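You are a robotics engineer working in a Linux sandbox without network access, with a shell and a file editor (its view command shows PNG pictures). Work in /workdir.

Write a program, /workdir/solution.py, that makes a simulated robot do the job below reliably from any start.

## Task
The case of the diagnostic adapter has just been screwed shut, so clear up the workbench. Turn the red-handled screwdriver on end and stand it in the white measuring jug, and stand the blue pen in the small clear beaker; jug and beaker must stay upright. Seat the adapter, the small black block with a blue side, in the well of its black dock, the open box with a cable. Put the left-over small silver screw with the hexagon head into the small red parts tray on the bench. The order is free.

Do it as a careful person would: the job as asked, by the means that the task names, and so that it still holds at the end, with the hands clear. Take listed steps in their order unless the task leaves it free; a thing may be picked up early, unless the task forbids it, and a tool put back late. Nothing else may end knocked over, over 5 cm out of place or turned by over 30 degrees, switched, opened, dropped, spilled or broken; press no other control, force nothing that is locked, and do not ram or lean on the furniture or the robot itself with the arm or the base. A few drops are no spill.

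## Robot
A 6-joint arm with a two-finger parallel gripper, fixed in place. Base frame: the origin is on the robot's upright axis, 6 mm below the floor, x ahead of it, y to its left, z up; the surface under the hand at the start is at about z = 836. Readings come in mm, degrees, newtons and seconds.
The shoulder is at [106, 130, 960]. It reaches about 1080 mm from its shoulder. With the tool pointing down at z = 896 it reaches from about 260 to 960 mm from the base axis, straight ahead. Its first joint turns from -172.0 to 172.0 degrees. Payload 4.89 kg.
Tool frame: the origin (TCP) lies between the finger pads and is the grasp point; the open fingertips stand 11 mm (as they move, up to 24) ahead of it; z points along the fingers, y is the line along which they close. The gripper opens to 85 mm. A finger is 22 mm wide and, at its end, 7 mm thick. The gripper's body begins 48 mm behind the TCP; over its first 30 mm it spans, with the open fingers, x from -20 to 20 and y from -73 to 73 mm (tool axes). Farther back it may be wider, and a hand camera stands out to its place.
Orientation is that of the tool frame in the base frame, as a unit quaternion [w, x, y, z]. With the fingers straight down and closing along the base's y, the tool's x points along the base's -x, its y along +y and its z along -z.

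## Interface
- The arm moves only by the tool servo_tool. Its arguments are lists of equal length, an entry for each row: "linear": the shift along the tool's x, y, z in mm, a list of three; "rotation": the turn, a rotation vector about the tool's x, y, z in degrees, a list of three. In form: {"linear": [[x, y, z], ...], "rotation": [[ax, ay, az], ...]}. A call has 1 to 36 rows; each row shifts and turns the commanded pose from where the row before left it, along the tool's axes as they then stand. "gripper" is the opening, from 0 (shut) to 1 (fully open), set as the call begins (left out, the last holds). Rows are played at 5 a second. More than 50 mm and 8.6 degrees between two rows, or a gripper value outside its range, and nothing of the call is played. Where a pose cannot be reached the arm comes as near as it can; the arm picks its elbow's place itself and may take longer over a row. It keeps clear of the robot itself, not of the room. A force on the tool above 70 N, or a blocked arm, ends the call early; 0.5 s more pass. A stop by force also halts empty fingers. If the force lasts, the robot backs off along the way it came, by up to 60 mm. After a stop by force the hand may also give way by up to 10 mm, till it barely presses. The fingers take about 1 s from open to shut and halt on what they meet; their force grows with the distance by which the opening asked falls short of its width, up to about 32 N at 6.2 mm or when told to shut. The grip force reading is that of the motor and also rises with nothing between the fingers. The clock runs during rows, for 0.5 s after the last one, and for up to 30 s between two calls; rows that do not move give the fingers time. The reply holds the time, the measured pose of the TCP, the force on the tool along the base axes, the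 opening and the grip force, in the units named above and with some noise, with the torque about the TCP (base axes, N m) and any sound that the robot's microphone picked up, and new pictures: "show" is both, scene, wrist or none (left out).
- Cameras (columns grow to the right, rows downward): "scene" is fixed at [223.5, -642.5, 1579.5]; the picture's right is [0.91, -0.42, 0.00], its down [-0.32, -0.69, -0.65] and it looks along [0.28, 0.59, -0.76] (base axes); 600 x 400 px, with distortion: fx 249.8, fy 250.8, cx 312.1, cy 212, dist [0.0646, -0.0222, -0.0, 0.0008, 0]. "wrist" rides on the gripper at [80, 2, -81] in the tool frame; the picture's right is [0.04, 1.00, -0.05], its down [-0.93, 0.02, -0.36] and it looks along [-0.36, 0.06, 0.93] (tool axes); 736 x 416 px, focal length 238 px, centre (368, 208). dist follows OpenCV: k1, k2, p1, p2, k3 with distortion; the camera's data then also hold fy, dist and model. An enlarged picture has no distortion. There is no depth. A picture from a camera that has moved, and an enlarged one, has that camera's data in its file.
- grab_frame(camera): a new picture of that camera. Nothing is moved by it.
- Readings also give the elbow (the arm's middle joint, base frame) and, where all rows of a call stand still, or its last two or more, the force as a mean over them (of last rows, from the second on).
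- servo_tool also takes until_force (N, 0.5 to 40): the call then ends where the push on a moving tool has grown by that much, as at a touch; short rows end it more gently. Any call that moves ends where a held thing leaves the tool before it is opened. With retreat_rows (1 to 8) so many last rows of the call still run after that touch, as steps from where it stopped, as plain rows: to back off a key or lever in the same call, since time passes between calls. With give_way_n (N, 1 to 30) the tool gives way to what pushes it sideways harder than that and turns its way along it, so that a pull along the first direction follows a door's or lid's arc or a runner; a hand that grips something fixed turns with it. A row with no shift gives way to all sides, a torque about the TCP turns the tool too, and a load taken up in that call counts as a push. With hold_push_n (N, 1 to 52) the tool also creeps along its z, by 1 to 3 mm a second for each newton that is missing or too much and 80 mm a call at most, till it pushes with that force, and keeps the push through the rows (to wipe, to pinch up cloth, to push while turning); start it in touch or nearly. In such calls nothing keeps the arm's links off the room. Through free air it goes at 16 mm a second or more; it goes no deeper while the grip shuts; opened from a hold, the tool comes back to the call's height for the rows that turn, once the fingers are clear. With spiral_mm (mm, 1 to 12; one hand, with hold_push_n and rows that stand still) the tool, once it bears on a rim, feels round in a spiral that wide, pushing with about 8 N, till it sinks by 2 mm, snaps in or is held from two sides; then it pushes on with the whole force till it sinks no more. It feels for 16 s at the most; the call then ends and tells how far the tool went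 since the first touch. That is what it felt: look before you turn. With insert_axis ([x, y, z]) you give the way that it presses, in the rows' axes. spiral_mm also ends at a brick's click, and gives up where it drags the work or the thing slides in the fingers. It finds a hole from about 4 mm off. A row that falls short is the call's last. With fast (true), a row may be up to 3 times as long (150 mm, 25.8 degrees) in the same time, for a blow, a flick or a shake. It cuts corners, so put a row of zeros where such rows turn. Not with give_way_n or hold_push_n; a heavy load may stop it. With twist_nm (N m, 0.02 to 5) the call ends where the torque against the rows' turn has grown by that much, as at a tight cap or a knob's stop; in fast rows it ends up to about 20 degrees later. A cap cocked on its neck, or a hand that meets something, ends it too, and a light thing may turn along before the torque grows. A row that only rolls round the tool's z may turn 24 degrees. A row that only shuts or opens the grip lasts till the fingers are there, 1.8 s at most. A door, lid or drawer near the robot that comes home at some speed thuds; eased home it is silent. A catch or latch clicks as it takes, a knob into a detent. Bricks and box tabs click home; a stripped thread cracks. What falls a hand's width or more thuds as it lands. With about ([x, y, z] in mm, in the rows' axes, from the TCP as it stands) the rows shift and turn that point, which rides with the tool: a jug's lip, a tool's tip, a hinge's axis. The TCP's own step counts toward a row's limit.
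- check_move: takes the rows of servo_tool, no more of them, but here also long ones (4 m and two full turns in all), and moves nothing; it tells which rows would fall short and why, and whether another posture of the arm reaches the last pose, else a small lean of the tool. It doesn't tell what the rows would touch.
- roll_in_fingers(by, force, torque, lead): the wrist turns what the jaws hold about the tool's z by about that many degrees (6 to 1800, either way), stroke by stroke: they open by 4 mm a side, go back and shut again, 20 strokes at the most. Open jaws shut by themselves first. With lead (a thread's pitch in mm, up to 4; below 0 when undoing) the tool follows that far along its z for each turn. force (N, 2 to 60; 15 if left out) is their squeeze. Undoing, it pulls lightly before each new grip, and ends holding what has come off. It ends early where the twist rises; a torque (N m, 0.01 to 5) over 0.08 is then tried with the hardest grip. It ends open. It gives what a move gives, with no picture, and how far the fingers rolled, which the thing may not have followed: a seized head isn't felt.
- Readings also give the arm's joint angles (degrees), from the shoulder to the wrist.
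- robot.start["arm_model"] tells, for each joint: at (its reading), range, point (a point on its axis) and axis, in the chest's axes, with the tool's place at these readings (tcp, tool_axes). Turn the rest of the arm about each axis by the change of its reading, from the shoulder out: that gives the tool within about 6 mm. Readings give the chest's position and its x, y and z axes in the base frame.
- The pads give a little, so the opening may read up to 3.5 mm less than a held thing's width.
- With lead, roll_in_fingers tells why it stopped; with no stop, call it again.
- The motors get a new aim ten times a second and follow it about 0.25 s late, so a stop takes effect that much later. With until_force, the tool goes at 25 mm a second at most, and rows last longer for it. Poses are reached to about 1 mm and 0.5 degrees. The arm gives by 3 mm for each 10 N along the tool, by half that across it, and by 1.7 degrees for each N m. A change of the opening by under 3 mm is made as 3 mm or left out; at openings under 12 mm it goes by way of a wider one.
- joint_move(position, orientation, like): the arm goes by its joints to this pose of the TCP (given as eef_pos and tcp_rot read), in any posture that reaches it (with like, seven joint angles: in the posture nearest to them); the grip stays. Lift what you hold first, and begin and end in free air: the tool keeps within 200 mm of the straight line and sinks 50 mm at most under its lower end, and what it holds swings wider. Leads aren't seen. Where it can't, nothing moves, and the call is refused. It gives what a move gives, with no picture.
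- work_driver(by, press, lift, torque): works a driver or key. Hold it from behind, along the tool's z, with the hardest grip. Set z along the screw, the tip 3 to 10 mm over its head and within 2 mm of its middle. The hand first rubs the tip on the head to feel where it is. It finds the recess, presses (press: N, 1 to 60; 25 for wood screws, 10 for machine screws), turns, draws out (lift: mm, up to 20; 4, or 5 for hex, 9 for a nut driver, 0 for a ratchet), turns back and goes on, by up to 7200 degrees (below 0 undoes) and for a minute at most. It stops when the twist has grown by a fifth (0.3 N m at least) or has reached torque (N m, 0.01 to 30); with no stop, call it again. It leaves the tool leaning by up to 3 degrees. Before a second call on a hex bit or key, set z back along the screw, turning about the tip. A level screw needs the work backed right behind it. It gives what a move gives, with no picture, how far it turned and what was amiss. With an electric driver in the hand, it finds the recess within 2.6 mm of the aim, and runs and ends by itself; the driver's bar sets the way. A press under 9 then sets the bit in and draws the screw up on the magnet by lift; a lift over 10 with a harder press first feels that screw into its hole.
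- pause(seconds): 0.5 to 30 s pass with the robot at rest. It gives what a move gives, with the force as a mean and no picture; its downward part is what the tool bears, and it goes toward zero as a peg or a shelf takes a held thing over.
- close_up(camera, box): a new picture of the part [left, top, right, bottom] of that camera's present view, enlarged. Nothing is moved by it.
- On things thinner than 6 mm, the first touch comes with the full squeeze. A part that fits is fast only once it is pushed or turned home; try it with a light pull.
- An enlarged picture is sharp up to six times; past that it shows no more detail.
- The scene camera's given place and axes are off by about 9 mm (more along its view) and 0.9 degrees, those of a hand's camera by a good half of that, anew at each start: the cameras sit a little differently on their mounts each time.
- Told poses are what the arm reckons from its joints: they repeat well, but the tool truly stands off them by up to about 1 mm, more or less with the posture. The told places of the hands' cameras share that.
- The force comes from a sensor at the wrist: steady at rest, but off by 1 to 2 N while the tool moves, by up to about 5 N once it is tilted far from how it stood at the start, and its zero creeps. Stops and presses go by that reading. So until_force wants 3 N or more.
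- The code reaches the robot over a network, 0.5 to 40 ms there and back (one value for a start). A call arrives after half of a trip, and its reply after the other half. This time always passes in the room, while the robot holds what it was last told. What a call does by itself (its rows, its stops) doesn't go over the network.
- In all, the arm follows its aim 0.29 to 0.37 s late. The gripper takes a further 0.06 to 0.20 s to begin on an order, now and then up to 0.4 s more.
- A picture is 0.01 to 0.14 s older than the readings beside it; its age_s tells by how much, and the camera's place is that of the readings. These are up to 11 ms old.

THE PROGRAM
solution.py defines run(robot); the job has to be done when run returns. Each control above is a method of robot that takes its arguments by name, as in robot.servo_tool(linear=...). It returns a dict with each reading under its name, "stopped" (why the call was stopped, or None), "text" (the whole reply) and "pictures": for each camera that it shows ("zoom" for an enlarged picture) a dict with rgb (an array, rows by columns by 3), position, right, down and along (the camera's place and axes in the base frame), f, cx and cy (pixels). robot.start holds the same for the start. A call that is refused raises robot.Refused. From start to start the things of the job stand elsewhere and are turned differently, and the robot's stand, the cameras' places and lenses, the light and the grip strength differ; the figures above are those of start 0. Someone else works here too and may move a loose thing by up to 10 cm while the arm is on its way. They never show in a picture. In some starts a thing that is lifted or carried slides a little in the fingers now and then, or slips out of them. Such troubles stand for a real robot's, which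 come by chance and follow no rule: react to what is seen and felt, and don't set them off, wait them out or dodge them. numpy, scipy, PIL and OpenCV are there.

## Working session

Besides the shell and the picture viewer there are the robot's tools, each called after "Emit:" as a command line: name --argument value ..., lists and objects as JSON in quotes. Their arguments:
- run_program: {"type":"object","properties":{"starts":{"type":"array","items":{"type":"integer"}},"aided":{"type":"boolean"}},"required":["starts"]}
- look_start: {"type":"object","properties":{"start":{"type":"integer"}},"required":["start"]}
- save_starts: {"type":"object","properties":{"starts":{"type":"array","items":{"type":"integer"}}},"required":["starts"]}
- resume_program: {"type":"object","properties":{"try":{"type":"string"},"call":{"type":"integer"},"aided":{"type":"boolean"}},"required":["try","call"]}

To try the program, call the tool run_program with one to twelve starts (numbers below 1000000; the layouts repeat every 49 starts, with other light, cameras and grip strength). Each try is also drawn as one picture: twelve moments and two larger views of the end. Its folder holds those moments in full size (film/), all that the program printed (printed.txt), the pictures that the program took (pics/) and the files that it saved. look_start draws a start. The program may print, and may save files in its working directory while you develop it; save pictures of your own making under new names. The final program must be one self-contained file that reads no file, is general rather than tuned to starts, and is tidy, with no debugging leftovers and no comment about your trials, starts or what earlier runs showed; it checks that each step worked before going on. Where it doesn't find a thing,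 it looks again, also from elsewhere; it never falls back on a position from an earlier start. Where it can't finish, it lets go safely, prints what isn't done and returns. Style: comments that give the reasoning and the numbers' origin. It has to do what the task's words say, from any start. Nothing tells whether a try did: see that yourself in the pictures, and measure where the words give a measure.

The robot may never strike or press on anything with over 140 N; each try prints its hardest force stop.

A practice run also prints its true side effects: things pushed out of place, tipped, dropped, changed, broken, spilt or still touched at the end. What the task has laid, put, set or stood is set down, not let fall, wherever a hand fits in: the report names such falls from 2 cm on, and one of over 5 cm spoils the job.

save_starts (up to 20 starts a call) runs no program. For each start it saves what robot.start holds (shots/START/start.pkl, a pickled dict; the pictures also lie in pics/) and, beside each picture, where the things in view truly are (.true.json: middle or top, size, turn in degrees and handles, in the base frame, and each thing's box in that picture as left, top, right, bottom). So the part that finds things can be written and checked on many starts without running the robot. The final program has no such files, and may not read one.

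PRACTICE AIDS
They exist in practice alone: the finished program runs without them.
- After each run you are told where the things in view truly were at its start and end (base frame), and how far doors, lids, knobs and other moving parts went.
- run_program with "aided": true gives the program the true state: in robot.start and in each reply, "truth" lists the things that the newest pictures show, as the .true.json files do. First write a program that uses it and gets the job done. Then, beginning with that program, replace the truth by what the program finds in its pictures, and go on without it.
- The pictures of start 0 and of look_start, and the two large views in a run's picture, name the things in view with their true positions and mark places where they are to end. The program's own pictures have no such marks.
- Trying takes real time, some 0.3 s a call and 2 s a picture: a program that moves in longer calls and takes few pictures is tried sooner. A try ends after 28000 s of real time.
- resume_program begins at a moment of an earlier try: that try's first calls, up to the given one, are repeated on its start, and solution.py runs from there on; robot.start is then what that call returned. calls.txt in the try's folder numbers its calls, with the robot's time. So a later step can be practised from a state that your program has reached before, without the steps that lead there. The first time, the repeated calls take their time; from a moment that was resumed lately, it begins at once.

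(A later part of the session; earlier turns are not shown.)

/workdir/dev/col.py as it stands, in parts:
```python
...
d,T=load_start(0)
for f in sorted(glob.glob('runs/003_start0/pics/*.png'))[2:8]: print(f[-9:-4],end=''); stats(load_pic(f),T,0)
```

View /tmp/b.png

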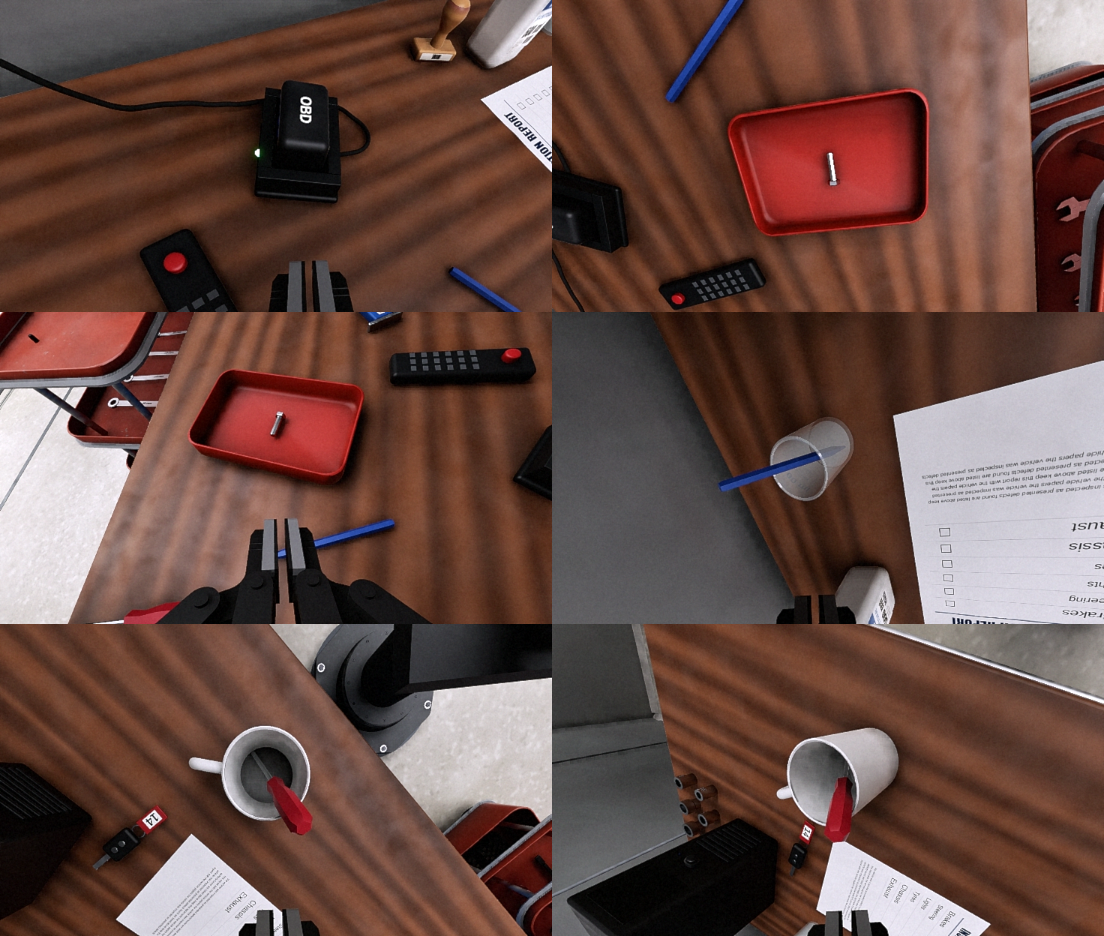

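Emit:
run_program --starts '[4903,15694,27457,39220,58335,66664,73530,85293,98036,123470,345678,777777]'

```text
start 4903: the program ran to its end; ended at 239 s after 123 calls; force stops 0; side effects: none; picture: runs/033_start4903/film.png
truly, at the start (base frame, mm): screwdriver middle [623.0, -209.0, 835.0], turned 49.0 degrees; measuring jug middle [336.0, -352.0, 886.0], turned 70.0 degrees; pen middle [681.0, -187.0, 828.0], turned -125.0 degrees; beaker middle [627.0, -729.0, 861.0], turned -162.0 degrees; diagnostic adapter middle [891.0, -332.0, 848.0], turned -73.0 degrees; adapter dock well top [1034.0, -259.0, 833.0], turned -134.0 degrees; adapter dock middle [1034.0, -259.0, 839.0], turned -134.0 degrees; eight millimetre bolt middle [598.0, -38.0, 830.0], turned -77.0 degrees; parts tray middle [816.0, 39.0, 838.0], turned -125.0 degrees
truly, at the end (base frame, mm): screwdriver middle [346.0, -329.0, 917.0], turned -135.0 degrees; measuring jug middle [330.0, -356.0, 886.0], turned 70.0 degrees; pen middle [628.0, -744.0, 889.0], turned 88.0 degrees; beaker middle [627.0, -729.0, 861.0], turned -162.0 degrees; diagnostic adapter middle [1035.0, -261.0, 858.0], turned -134.0 degrees; adapter dock well top [1034.0, -259.0, 833.0], turned -134.0 degrees; adapter dock middle [1034.0, -259.0, 839.0], turned -134.0 degrees; eight millimetre bolt middle [816.0, 39.0, 834.0], turned 145.0 degrees; parts tray middle [816.0, 39.0, 838.0], turned -125.0 degrees
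truly, parts that move: computer power key slides from 0 (shut) to 4 (open) mm: -0 at the start, -0 to -0 on the way, -0 at the end; sanitiser pump slides from 0 (shut) to 13 (open) mm: -0 at the start, -0 to -0 on the way, -0 at the end; remote power key slides from 0 (shut) to 4 (open) mm: -0 at the start, -0 to -0 on the way, -0 at the end; workbench drawer lock turns from 0 (shut) to 90 (open) degrees: 90 at the start, 90 to 90 on the way, 90 at the end; workbench right drawer slides from 0 (shut) to 440 (open) mm: 0 at the start, 0 to 0 on the way, 0 at the end; workbench left drawer slides from 0 (shut) to 440 (open) mm: 0 at the start, 0 to 0 on the way, 0 at the end
All four things are seen to be in their places.

start 15694: the program ran to its end; ended at 275 s after 135 calls; force stops 0; side effects: none; picture: runs/033_start15694/film.png
truly, at the start (base frame, mm): screwdriver middle [626.0, -87.0, 847.0], turned 23.0 degrees; measuring jug middle [303.0, -324.0, 898.0], turned -147.0 degrees; pen middle [727.0, -159.0, 840.0], turned 52.0 degrees; beaker middle [800.0, -548.0, 873.0], turned 23.0 degrees; diagnostic adapter middle [786.0, -227.0, 860.0], turned 36.0 degrees; adapter dock well top [775.0, -7.0, 844.0], turned 135.0 degrees; adapter dock middle [775.0, -7.0, 851.0], turned 135.0 degrees; eight millimetre bolt middle [442.0, -324.0, 841.0], turned 154.0 degrees; parts tray middle [725.0, 217.0, 850.0], turned 47.0 degrees; computer power key middle [342.0, -594.0, 994.0], slid to -0.0 (shut 0.0, open 4.0); sanitiser pump middle [763.0, -430.0, 1020.0], slid to -0.0 (shut 0.0, open 13.0); small computer middle [423.0, -666.0, 995.0], turned -132.0 degrees; report sheet middle [588.0, -377.0, 835.0], its own corners [[410.0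, -415.0, 835.0], [564.0, -558.0, 836.0], [766.0, -340.0, 836.0], [612.0, -197.0, 835.0]], 100% lying open; car key middle [421.0, -513.0, 843.0], turned -52.0 degrees
truly, at the end (base frame, mm): screwdriver middle [294.0, -332.0, 928.0], turned -156.0 degrees; measuring jug middle [299.0, -325.0, 898.0], turned -147.0 degrees; pen middle [807.0, -562.0, 901.0], turned 114.0 degrees; beaker middle [800.0, -548.0, 873.0], turned 23.0 degrees; diagnostic adapter middle [775.0, -8.0, 870.0], turned 135.0 degrees; adapter dock well top [775.0, -7.0, 844.0], turned 135.0 degrees; adapter dock middle [775.0, -7.0, 851.0], turned 135.0 degrees; eight millimetre bolt middle [725.0, 217.0, 845.0], turned 137.0 degrees; parts tray middle [725.0, 217.0, 850.0], turned 47.0 degrees; computer power key middle [342.0, -594.0, 994.0], slid to -0.0 (shut 0.0, open 4.0); sanitiser pump middle [763.0, -430.0, 1020.0], slid to -0.0 (shut 0.0, open 13.0); small computer middle [423.0, -666.0, 995.0], turned -132.0 degrees; report sheet middle [588.0, -377.0, 835.0], its own corners [[410.0, -415.0, 835.0], [564.0, -558.0, 836.0], [766.0, -340.0, 836.0], [612.0, -197.0, 835.0]], 100% lying open; car key middle [421.0, -513.0, 843.0], turned -52.0 degrees
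truly, parts that move: computer power key slides from 0 (shut) to 4 (open) mm: -0 at the start, -0 to -0 on the way, -0 at the end; sanitiser pump slides from 0 (shut) to 13 (open) mm: -0 at the start, -0 to -0 on the way, -0 at the end; remote power key slides from 0 (shut) to 4 (open) mm: -0 at the start, -0 to -0 on the way, -0 at the end; workbench drawer lock turns from 0 (shut) to 90 (open) degrees: 90 at the start, 90 to 90 on the way, 90 at the end
Setback: the adapter seems to have been moved.
All four things are seen to be in their places.

start 27457: the program ran to its end; ended at 223 s after 121 calls; force stops 0; side effects: none; picture: runs/033_start27457/film.png
truly, at the start (base frame, mm): screwdriver middle [567.0, -114.0, 837.0], turned 16.0 degrees; measuring jug middle [225.0, -331.0, 888.0], turned -160.0 degrees; pen middle [496.0, -56.0, 830.0], turned 41.0 degrees; beaker middle [592.0, -673.0, 863.0], turned 31.0 degrees; diagnostic adapter middle [884.0, -313.0, 850.0], turned 119.0 degrees; adapter dock well top [888.0, -177.0, 835.0], turned -45.0 degrees; adapter dock middle [888.0, -177.0, 841.0], turned -45.0 degrees; eight millimetre bolt middle [395.0, -257.0, 831.0], turned 133.0 degrees; parts tray middle [744.0, 61.0, 840.0], turned 170.0 degrees; sanitiser pump middle [726.0, -510.0, 1010.0], slid to -0.0 (shut 0.0, open 13.0); report sheet middle [568.0, -448.0, 826.0], its own corners [[390.0, -486.0, 825.0], [543.0, -629.0, 826.0], [746.0, -411.0, 826.0], [592.0, -268.0, 826.0]], 100% lying open
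truly, at the end (base frame, mm): screwdriver middle [197.0, -336.0, 918.0], turned -17.0 degrees; measuring jug middle [228.0, -333.0, 888.0], turned -160.0 degrees; pen middle [599.0, -687.0, 891.0], turned 121.0 degrees; beaker middle [592.0, -673.0, 863.0], turned 31.0 degrees; diagnostic adapter middle [888.0, -177.0, 860.0], turned 135.0 degrees; adapter dock well top [888.0, -177.0, 835.0], turned -45.0 degrees; adapter dock middle [888.0, -177.0, 841.0], turned -45.0 degrees; eight millimetre bolt middle [743.0, 60.0, 835.0], turned 81.0 degrees; parts tray middle [744.0, 61.0, 840.0], turned 170.0 degrees; sanitiser pump middle [726.0, -510.0, 1010.0], slid to -0.0 (shut 0.0, open 13.0); report sheet middle [568.0, -448.0, 826.0], its own corners [[390.0, -486.0, 825.0], [543.0, -629.0, 826.0], [746.0, -411.0, 826.0], [592.0, -268.0, 826.0]], 100% lying open
truly, parts that move: sanitiser pump slides from 0 (shut) to 13 (open) mm: -0 at the start, -0 to -0 on the way, -0 at the end; computer power key slides from 0 (shut) to 4 (open) mm: -0 at the start, -0 to -0 on the way, -0 at the end; remote power key slides from 0 (shut) to 4 (open) mm: -0 at the start, -0 to -0 on the way, -0 at the end
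All four things are seen to be in their places.

start 39220: the program ran to its end; ended at 301 s after 168 calls; force stops 0; side effects: none; picture: runs/033_start39220/film.png
truly, at the start (base frame, mm): screwdriver middle [588.0, -43.0, 852.0], turned 168.0 degrees; measuring jug middle [317.0, -296.0, 902.0], turned 75.0 degrees; pen middle [694.0, -115.0, 844.0], turned 41.0 degrees; beaker middle [763.0, -570.0, 877.0], turned -81.0 degrees; diagnostic adapter middle [770.0, -213.0, 865.0], turned -47.0 degrees; adapter dock well top [924.0, -168.0, 849.0], turned -4.0 degrees; adapter dock middle [924.0, -168.0, 856.0], turned -4.0 degrees; eight millimetre bolt middle [404.0, -57.0, 846.0], turned -102.0 degrees; parts tray middle [708.0, 226.0, 855.0], turned -9.0 degrees
truly, at the end (base frame, mm): screwdriver middle [316.0, -276.0, 933.0], turned 2.0 degrees; measuring jug middle [322.0, -294.0, 902.0], turned 74.0 degrees; pen middle [774.0, -582.0, 905.0], turned 133.0 degrees; beaker middle [764.0, -571.0, 877.0], turned -81.0 degrees; diagnostic adapter middle [926.0, -171.0, 875.0], turned -4.0 degrees; adapter dock well top [924.0, -168.0, 849.0], turned -4.0 degrees; adapter dock middle [924.0, -168.0, 856.0], turned -4.0 degrees; eight millimetre bolt middle [709.0, 224.0, 850.0], turned -99.0 degrees; parts tray middle [708.0, 226.0, 855.0], turned -9.0 degrees
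truly, parts that move: computer power key slides from 0 (shut) to 4 (open) mm: -0 at the start, -0 to -0 on the way, -0 at the end; sanitiser pump slides from 0 (shut) to 13 (open) mm: -0 at the start, -0 to -0 on the way, -0 at the end; remote power key slides from 0 (shut) to 4 (open) mm: -0 at the start, -0 to -0 on the way, -0 at the end; workbench right drawer slides from 0 (shut) to 440 (open) mm: 0 at the start, 0 to 0 on the way, 0 at the end; workbench left drawer slides from 0 (shut) to 440 (open) mm: 0 at the start, 0 to 0 on the way, 0 at the end; workbench drawer lock turns from 0 (shut) to 90 (open) degrees: 90 at the start, 90 to 90 on the way, 90 at the end; workbench right door turns from 0 (shut) to 105 (open) degrees: 0 at the start, 0 to 0 on the way, 0 at the end; workbench left door turns from 0 (shut) to 105 (open) degrees: 0 at the start, 0 to 0 on the way, 0 at the end
Setback: the screwdriver slipped out of the fingers.
All four things are seen to be in their places.

start 58335: the program ran to its end; ended at 291 s after 158 calls; force stops 0; side effects: none; picture: runs/033_start58335/film.png
truly, at the start (base frame, mm): screwdriver middle [497.0, -267.0, 844.0], turned -135.0 degrees; measuring jug middle [92.0, -640.0, 894.0], turned -53.0 degrees; pen middle [291.0, -385.0, 836.0], turned -163.0 degrees; beaker middle [468.0, -887.0, 869.0], turned -12.0 degrees; diagnostic adapter middle [559.0, -393.0, 857.0], turned -77.0 degrees; adapter dock well top [809.0, -403.0, 841.0], turned -66.0 degrees; adapter dock middle [809.0, -403.0, 848.0], turned -66.0 degrees; eight millimetre bolt middle [217.0, -269.0, 838.0], turned -57.0 degrees; parts tray middle [594.0, 22.0, 847.0], turned -77.0 degrees
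truly, at the end (base frame, mm): screwdriver middle [100.0, -665.0, 925.0], turned 66.0 degrees; measuring jug middle [93.0, -638.0, 894.0], turned -53.0 degrees; pen middle [474.0, -902.0, 898.0], turned 113.0 degrees; beaker middle [469.0, -887.0, 869.0], turned -12.0 degrees; diagnostic adapter middle [810.0, -404.0, 867.0], turned -66.0 degrees; adapter dock well top [809.0, -403.0, 841.0], turned -66.0 degrees; adapter dock middle [809.0, -403.0, 848.0], turned -66.0 degrees; eight millimetre bolt middle [595.0, 21.0, 842.0], turned 14.0 degrees; parts tray middle [594.0, 22.0, 847.0], turned -77.0 degrees
truly, parts that move: computer power key slides from 0 (shut) to 4 (open) mm: -0 at the start, -0 to -0 on the way, -0 at the end; sanitiser pump slides from 0 (shut) to 13 (open) mm: -0 at the start, -0 to -0 on the way, -0 at the end; remote power key slides from 0 (shut) to 4 (open) mm: -0 at the start, -0 to -0 on the way, -0 at the end; workbench drawer lock turns from 0 (shut) to 90 (open) degrees: 90 at the start, 90 to 90 on the way, 90 at the end; workbench right drawer slides from 0 (shut) to 440 (open) mm: 0 at the start, 0 to 0 on the way, 0 at the end; workbench right door turns from 0 (shut) to 105 (open) degrees: 0 at the start, 0 to 0 on the way, 0 at the end; workbench left drawer slides from 0 (shut) to 440 (open) mm: 0 at the start, 0 to 0 on the way, 0 at the end
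Setback: the adapter seems to have been moved.
Setback: the screwdriver slipped out of the fingers.
Setback: the screwdriver slipped out of the fingers.
All four things are seen to be in their places.

start 66664: the program ran to its end; ended at 303 s after 165 calls; force stops 0; side effects: none; picture: runs/033_start66664/film.png
truly, at the start (base frame, mm): screwdriver middle [470.0, -305.0, 837.0], turned 64.0 degrees; measuring jug middle [234.0, -476.0, 887.0], turned 64.0 degrees; pen middle [690.0, -305.0, 829.0], turned 99.0 degrees; beaker middle [617.0, -742.0, 862.0], turned 81.0 degrees; diagnostic adapter middle [927.0, -425.0, 850.0], turned -27.0 degrees; adapter dock well top [813.0, -122.0, 834.0], turned 61.0 degrees; adapter dock middle [813.0, -122.0, 841.0], turned 61.0 degrees; eight millimetre bolt middle [248.0, -345.0, 831.0], turned -167.0 degrees; parts tray middle [801.0, 145.0, 840.0], turned 175.0 degrees
truly, at the end (base frame, mm): screwdriver middle [253.0, -452.0, 918.0], turned -153.0 degrees; measuring jug middle [233.0, -477.0, 887.0], turned 64.0 degrees; pen middle [620.0, -757.0, 891.0], turned 87.0 degrees; beaker middle [617.0, -742.0, 862.0], turned 81.0 degrees; diagnostic adapter middle [813.0, -127.0, 860.0], turned 61.0 degrees; adapter dock middle [813.0, -122.0, 841.0], turned 61.0 degrees; eight millimetre bolt middle [803.0, 145.0, 835.0], turned 85.0 degrees; parts tray middle [801.0, 145.0, 840.0], turned 175.0 degrees
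truly, parts that move: computer power key slides from 0 (shut) to 4 (open) mm: -0 at the start, -0 to -0 on the way, -0 at the end; sanitiser pump slides from 0 (shut) to 13 (open) mm: -0 at the start, -0 to -0 on the way, -0 at the end; remote power key slides from 0 (shut) to 4 (open) mm: -0 at the start, -0 to -0 on the way, -0 at the end
Setback: the pen slipped out of the fingers.
Setback: the screwdriver slipped out of the fingers.
All four things are seen to be in their places.

start 73530: the program ran to its end; ended at 258 s after 126 calls; force stops 0; side effects: none; picture: runs/033_start73530/film.png
truly, at the start (base frame, mm): screwdriver middle [553.0, -116.0, 833.0], turned 135.0 degrees; measuring jug middle [481.0, -333.0, 884.0], turned 60.0 degrees; pen middle [747.0, -212.0, 826.0], turned -133.0 degrees; beaker middle [686.0, -674.0, 859.0], turned 36.0 degrees; diagnostic adapter middle [930.0, -391.0, 846.0], turned -90.0 degrees; adapter dock well top [1008.0, -272.0, 831.0], turned 169.0 degrees; adapter dock middle [1008.0, -272.0, 837.0], turned 169.0 degrees; eight millimetre bolt middle [299.0, -314.0, 827.0], turned 2.0 degrees; parts tray middle [893.0, 188.0, 836.0], turned 49.0 degrees; computer power key middle [312.0, -697.0, 981.0], slid to -0.0 (shut 0.0, open 4.0); sanitiser pump middle [725.0, -572.0, 1006.0], slid to -0.0 (shut 0.0, open 13.0); report sheet middle [572.0, -499.0, 822.0], its own corners [[392.0, -523.0, 821.0], [535.0, -677.0, 822.0], [753.0, -475.0, 822.0], [610.0, -321.0, 822.0]], 100% lying open; small computer middle [387.0, -775.0, 981.0], turned -136.0 degrees; car key middle [396.0, -622.0, 829.0], turned -56.0 degrees
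truly, at the end (base frame, mm): screwdriver middle [494.0, -305.0, 915.0], turned -116.0 degrees; measuring jug middle [480.0, -334.0, 884.0], turned 60.0 degrees; pen middle [700.0, -682.0, 887.0], turned 152.0 degrees; beaker middle [686.0, -674.0, 859.0], turned 36.0 degrees; diagnostic adapter middle [1007.0, -272.0, 856.0], turned -11.0 degrees; adapter dock well top [1008.0, -272.0, 831.0], turned 169.0 degrees; adapter dock middle [1008.0, -272.0, 837.0], turned 169.0 degrees; eight millimetre bolt middle [894.0, 187.0, 831.0], turned 139.0 degrees; parts tray middle [893.0, 188.0, 836.0], turned 49.0 degrees; computer power key middle [312.0, -697.0, 981.0], slid to -0.0 (shut 0.0, open 4.0); sanitiser pump middle [725.0, -572.0, 1006.0], slid to -0.0 (shut 0.0, open 13.0); report sheet middle [572.0, -499.0, 822.0], its own corners [[392.0, -523.0, 821.0], [535.0, -677.0, 822.0], [753.0, -475.0, 822.0], [610.0, -321.0, 822.0]], 100% lying open; small computer middle [387.0, -775.0, 981.0], turned -136.0 degrees
truly, parts that move: computer power key slides from 0 (shut) to 4 (open) mm: -0 at the start, -0 to -0 on the way, -0 at the end; sanitiser pump slides from 0 (shut) to 13 (open) mm: -0 at the start, -0 to -0 on the way, -0 at the end; remote power key slides from 0 (shut) to 4 (open) mm: -0 at the start, -0 to -0 on the way, -0 at the end; workbench left drawer slides from 0 (shut) to 440 (open) mm: 0 at the start, 0 to 0 on the way, 0 at the end; workbench right drawer slides from 0 (shut) to 440 (open) mm: 0 at the start, 0 to 0 on the way, 0 at the end; workbench drawer lock turns from 0 (shut) to 90 (open) degrees: 90 at the start, 90 to 90 on the way, 90 at the end; workbench right door turns from 0 (shut) to 105 (open) degrees: 0 at the start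, 0 to 0 on the way, 0 at the end
All four things are seen to be in their places.

start 85293: the program ran to its end; ended at 251 s after 135 calls; force stops 0; side effects: none; picture: runs/033_start85293/film.png
truly, at the start (base frame, mm): screwdriver middle [568.0, -60.0, 838.0], turned 113.0 degrees; measuring jug middle [239.0, -371.0, 889.0], turned -169.0 degrees; pen middle [655.0, 61.0, 831.0], turned 140.0 degrees; beaker middle [791.0, -600.0, 864.0], turned -53.0 degrees; diagnostic adapter middle [762.0, -259.0, 851.0], turned -25.0 degrees; adapter dock well top [934.0, -247.0, 836.0], turned -140.0 degrees; adapter dock middle [934.0, -247.0, 842.0], turned -140.0 degrees; eight millimetre bolt middle [559.0, -171.0, 832.0], turned -49.0 degrees; parts tray middle [777.0, 177.0, 841.0], turned 159.0 degrees
truly, at the end (base frame, mm): screwdriver middle [208.0, -370.0, 920.0], turned -18.0 degrees; measuring jug middle [239.0, -371.0, 889.0], turned -170.0 degrees; pen middle [804.0, -609.0, 892.0], turned 146.0 degrees; beaker middle [792.0, -600.0, 864.0], turned -53.0 degrees; diagnostic adapter middle [934.0, -247.0, 861.0], turned 40.0 degrees; adapter dock well top [934.0, -247.0, 836.0], turned -140.0 degrees; adapter dock middle [934.0, -247.0, 842.0], turned -140.0 degrees; eight millimetre bolt middle [780.0, 178.0, 836.0], turned 70.0 degrees; parts tray middle [777.0, 177.0, 841.0], turned 159.0 degrees
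truly, parts that move: computer power key slides from 0 (shut) to 4 (open) mm: -0 at the start, -0 to -0 on the way, -0 at the end; sanitiser pump slides from 0 (shut) to 13 (open) mm: -0 at the start, -0 to -0 on the way, -0 at the end; remote power key slides from 0 (shut) to 4 (open) mm: -0 at the start, -0 to -0 on the way, -0 at the end; workbench right drawer slides from 0 (shut) to 440 (open) mm: 0 at the start, 0 to 0 on the way, 0 at the end
Setback: the pen slipped out of the fingers.
All four things are seen to be in their places.

start 98036: the program ran to its end; ended at 285 s after 144 calls; force stops 0; side effects: none; picture: runs/033_start98036/film.png
truly, at the start (base frame, mm): screwdriver middle [390.0, -99.0, 836.0], turned -76.0 degrees; measuring jug middle [380.0, -359.0, 887.0], turned -155.0 degrees; pen middle [473.0, 94.0, 829.0], turned 94.0 degrees; beaker middle [880.0, -430.0, 862.0], turned 133.0 degrees; diagnostic adapter middle [913.0, 121.0, 849.0], turned 58.0 degrees; adapter dock well top [969.0, 256.0, 834.0], turned -42.0 degrees; adapter dock middle [969.0, 256.0, 840.0], turned -42.0 degrees; eight millimetre bolt middle [548.0, -249.0, 831.0], turned 99.0 degrees; parts tray middle [447.0, 292.0, 839.0], turned 174.0 degrees
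truly, at the end (base frame, mm): screwdriver middle [370.0, -361.0, 918.0], turned -140.0 degrees; measuring jug middle [379.0, -360.0, 887.0], turned -155.0 degrees; pen middle [894.0, -437.0, 890.0], turned 156.0 degrees; beaker middle [880.0, -430.0, 862.0], turned 133.0 degrees; diagnostic adapter middle [973.0, 256.0, 859.0], turned -42.0 degrees; adapter dock well top [969.0, 256.0, 834.0], turned -42.0 degrees; adapter dock middle [969.0, 256.0, 840.0], turned -42.0 degrees; eight millimetre bolt middle [448.0, 294.0, 835.0], turned 84.0 degrees; parts tray middle [447.0, 292.0, 839.0], turned 174.0 degrees
truly, parts that move: computer power key slides from 0 (shut) to 4 (open) mm: -0 at the start, -0 to -0 on the way, -0 at the end; sanitiser pump slides from 0 (shut) to 13 (open) mm: -0 at the start, -0 to -0 on the way, -0 at the end; remote power key slides from 0 (shut) to 4 (open) mm: -0 at the start, -0 to -0 on the way, -0 at the end; workbench left drawer slides from 0 (shut) to 440 (open) mm: 0 at the start, 0 to 0 on the way, 0 at the end; workbench right drawer slides from 0 (shut) to 440 (open) mm: 0 at the start, 0 to 0 on the way, 0 at the end; workbench drawer lock turns from 0 (shut) to 90 (open) degrees: 90 at the start, 90 to 90 on the way, 90 at the end; workbench left door turns from 0 (shut) to 105 (open) degrees: 0 at the start, 0 to 0 on the way, 0 at the end
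Setback: the adapter slipped out of the fingers.
All four things are seen to be in their places.

start 123470: the program ran to its end; ended at 244 s after 127 calls; force stops 0; side effects: none; picture: runs/033_start123470/film.png
truly, at the start (base frame, mm): screwdriver middle [627.0, -165.0, 851.0], turned 102.0 degrees; measuring jug middle [405.0, -258.0, 902.0], turned 148.0 degrees; pen middle [690.0, -355.0, 844.0], turned -75.0 degrees; beaker middle [488.0, -707.0, 877.0], turned -148.0 degrees; diagnostic adapter middle [791.0, -47.0, 864.0], turned 57.0 degrees; adapter dock well top [908.0, -413.0, 849.0], turned 92.0 degrees; adapter dock middle [908.0, -413.0, 855.0], turned 92.0 degrees; eight millimetre bolt middle [257.0, -255.0, 846.0], turned 49.0 degrees; parts tray middle [716.0, 91.0, 854.0], turned 51.0 degrees; computer power key middle [276.0, -685.0, 999.0], slid to -0.0 (shut 0.0, open 4.0)
truly, at the end (base frame, mm): screwdriver middle [393.0, -236.0, 933.0], turned -128.0 degrees; measuring jug middle [404.0, -257.0, 902.0], turned 149.0 degrees; pen middle [477.0, -718.0, 905.0], turned 44.0 degrees; beaker middle [488.0, -707.0, 877.0], turned -149.0 degrees; diagnostic adapter middle [909.0, -413.0, 874.0], turned -88.0 degrees; adapter dock well top [908.0, -413.0, 849.0], turned 92.0 degrees; adapter dock middle [908.0, -413.0, 855.0], turned 92.0 degrees; eight millimetre bolt middle [719.0, 89.0, 850.0], turned -39.0 degrees; parts tray middle [716.0, 91.0, 854.0], turned 51.0 degrees; computer power key middle [276.0, -685.0, 999.0], slid to -0.0 (shut 0.0, open 4.0)
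truly, parts that move: computer power key slides from 0 (shut) to 4 (open) mm: -0 at the start, -0 to -0 on the way, -0 at the end; sanitiser pump slides from 0 (shut) to 13 (open) mm: -0 at the start, -0 to -0 on the way, -0 at the end; remote power key slides from 0 (shut) to 4 (open) mm: -0 at the start, -0 to -0 on the way, -0 at the end; workbench drawer lock turns from 0 (shut) to 90 (open) degrees: 90 at the start, 90 to 90 on the way, 90 at the end; workbench left drawer slides from 0 (shut) to 440 (open) mm: 0 at the start, 0 to 0 on the way, 0 at the end
All four things are seen to be in their places.

start 345678: the program ran to its end; ended at 272 s after 143 calls; force stops 0; side effects: none; picture: runs/033_start345678/film.png
truly, at the start (base frame, mm): screwdriver middle [535.0, -185.0, 839.0], turned -74.0 degrees; measuring jug middle [302.0, -329.0, 890.0], turned 22.0 degrees; pen middle [648.0, -279.0, 831.0], turned -142.0 degrees; beaker middle [558.0, -786.0, 865.0], turned -110.0 degrees; diagnostic adapter middle [721.0, -368.0, 852.0], turned -100.0 degrees; adapter dock well top [996.0, -330.0, 836.0], turned -84.0 degrees; adapter dock middle [996.0, -330.0, 843.0], turned -84.0 degrees; eight millimetre bolt middle [319.0, -195.0, 833.0], turned -11.0 degrees; parts tray middle [736.0, 9.0, 842.0], turned 121.0 degrees
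truly, at the end (base frame, mm): screwdriver middle [386.0, -270.0, 920.0], turned -134.0 degrees; measuring jug middle [359.0, -285.0, 890.0], turned 19.0 degrees; pen middle [559.0, -802.0, 893.0], turned 92.0 degrees; beaker middle [558.0, -787.0, 865.0], turned -110.0 degrees; diagnostic adapter middle [997.0, -330.0, 862.0], turned -84.0 degrees; adapter dock well top [996.0, -330.0, 836.0], turned -84.0 degrees; adapter dock middle [996.0, -330.0, 843.0], turned -84.0 degrees; eight millimetre bolt middle [738.0, 8.0, 837.0], turned 30.0 degrees; parts tray middle [736.0, 9.0, 842.0], turned 121.0 degrees
truly, parts that move: computer power key slides from 0 (shut) to 4 (open) mm: -0 at the start, -0 to -0 on the way, -0 at the end; sanitiser pump slides from 0 (shut) to 13 (open) mm: -0 at the start, -0 to -0 on the way, -0 at the end; remote power key slides from 0 (shut) to 4 (open) mm: -0 at the start, -0 to -0 on the way, -0 at the end; workbench right drawer slides from 0 (shut) to 440 (open) mm: 0 at the start, 0 to 0 on the way, 0 at the end; workbench drawer lock turns from 0 (shut) to 90 (open) degrees: 90 at the start, 90 to 90 on the way, 90 at the end; workbench right door turns from 0 (shut) to 105 (open) degrees: 0 at the start, 0 to 0 on the way, 0 at the end
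Setback: the pen slipped out of the fingers.
All four things are seen to be in their places.

start 777777: the program ran to its end; ended at 248 s after 131 calls; force stops 0; side effects: none; picture: runs/033_start777777/film.png
truly, at the start (base frame, mm): screwdriver middle [552.0, -18.0, 848.0], turned -142.0 degrees; measuring jug middle [287.0, -256.0, 899.0], turned 45.0 degrees; pen middle [720.0, 38.0, 840.0], turned -44.0 degrees; beaker middle [638.0, -574.0, 874.0], turned -108.0 degrees; diagnostic adapter middle [650.0, -110.0, 861.0], turned 45.0 degrees; adapter dock well top [973.0, -108.0, 845.0], turned -174.0 degrees; adapter dock middle [973.0, -108.0, 852.0], turned -174.0 degrees; eight millimetre bolt middle [503.0, -152.0, 842.0], turned -166.0 degrees; parts tray middle [811.0, 313.0, 851.0], turned -81.0 degrees
truly, at the end (base frame, mm): screwdriver middle [290.0, -242.0, 929.0], turned 9.0 degrees; measuring jug middle [288.0, -255.0, 899.0], turned 44.0 degrees; pen middle [648.0, -585.0, 902.0], turned 133.0 degrees; beaker middle [638.0, -574.0, 874.0], turned -108.0 degrees; diagnostic adapter middle [974.0, -109.0, 871.0], turned 6.0 degrees; adapter dock well top [973.0, -108.0, 845.0], turned -174.0 degrees; adapter dock middle [973.0, -108.0, 852.0], turned -174.0 degrees; eight millimetre bolt middle [811.0, 312.0, 846.0], turned -171.0 degrees; parts tray middle [811.0, 313.0, 851.0], turned -81.0 degrees
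truly, parts that move: sanitiser pump slides from 0 (shut) to 13 (open) mm: -0 at the start, -0 to -0 on the way, -0 at the end; computer power key slides from 0 (shut) to 4 (open) mm: -0 at the start, -0 to -0 on the way, -0 at the end; remote power key slides from 0 (shut) to 4 (open) mm: -0 at the start, -0 to -0 on the way, -0 at the end
Setback: the screwdriver seems to have been moved.
All four things are seen to be in their places.
```

```bash
cd /workdir && python - <<'E'
import cv2,numpy as np,glob
rows=[]
for r in ('032_start40','032_start42','033_start27457','033_start4903'):
    fs=sorted(glob.glob('runs/'+r+'/pics/*.png'))
    z=[i for i,f in enumerate(fs) if 'zoom' in f]
    # first wrist pair after the first zoom = confirm_home
    w=[i for i,f in enumerate(fs) if 'wrist' in f and i>z[0]]
    pick=[z[0],w[1]+1,w[1]+2]
    ims=[]
    for i in pick:
        im=cv2.imread(fs[i]); im=(255*(im/255)**.6).astype(np.uint8); h,wd=im.shape[:2]
        im=cv2.resize(im[h//8:-h//8,wd//5:-wd//5],(400,280)); cv2.putText(im,r[4:],(3,20),0,.6,(0,255,255),2); ims.append(im)
    rows.append(np.hstack(ims))
cv2.imwrite('/tmp/b.png',np.vstack(rows))
E
```

```text
(no output)
```

View /tmp/b.png

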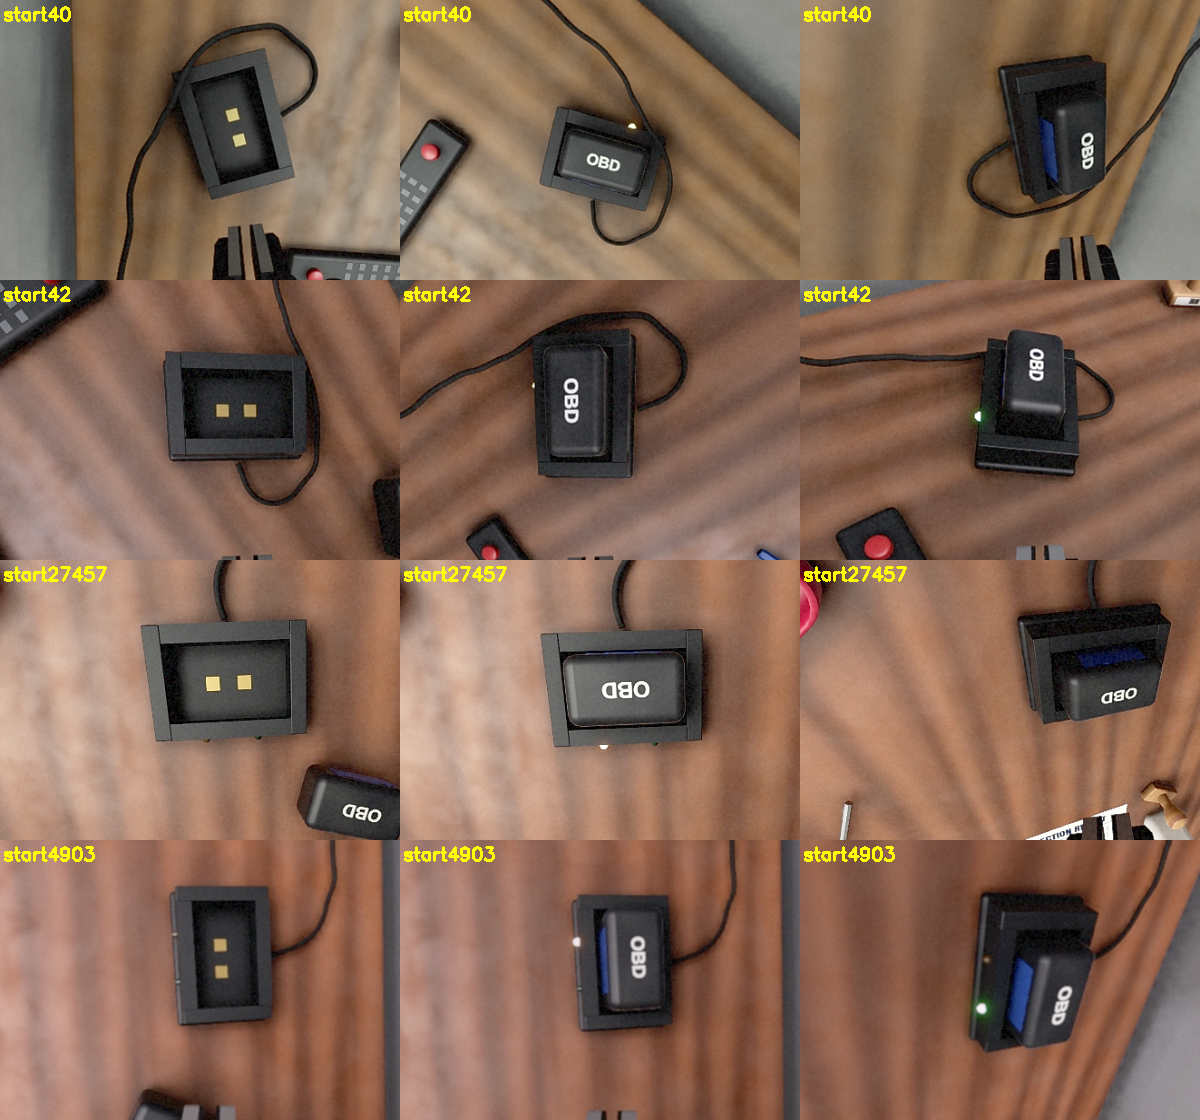

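```bash
cd /workdir && python - <<'E'
import cv2,numpy as np,glob
ims=[]
for r in ('032_start41','032_start45','032_start48','032_start301','033_start73530','033_start85293','033_start123470','033_start777777'):
    fs=sorted(glob.glob('runs/'+r+'/pics/*.png'))
    z=[i for i,f in enumerate(fs) if 'zoom' in f]
    w=[i for i,f in enumerate(fs) if 'wrist' in f and i>z[0]]
    for i in (w[1]+1,w[1]+2):
        im=cv2.imread(fs[i]); im=(255*(im/255)**.7).astype(np.uint8); h,wd=im.shape[:2]
        im=cv2.resize(im[h//8:-h//8,wd//5:-wd//5],(300,210)); cv2.putText(im,r[4:],(3,20),0,.6,(0,255,255),2); ims.append(im)
cv2.imwrite('/tmp/b.png',np.vstack([np.hstack(ims[i:i+4]) for i in range(0,16,4)]))
E
```

```text
(no output)
```

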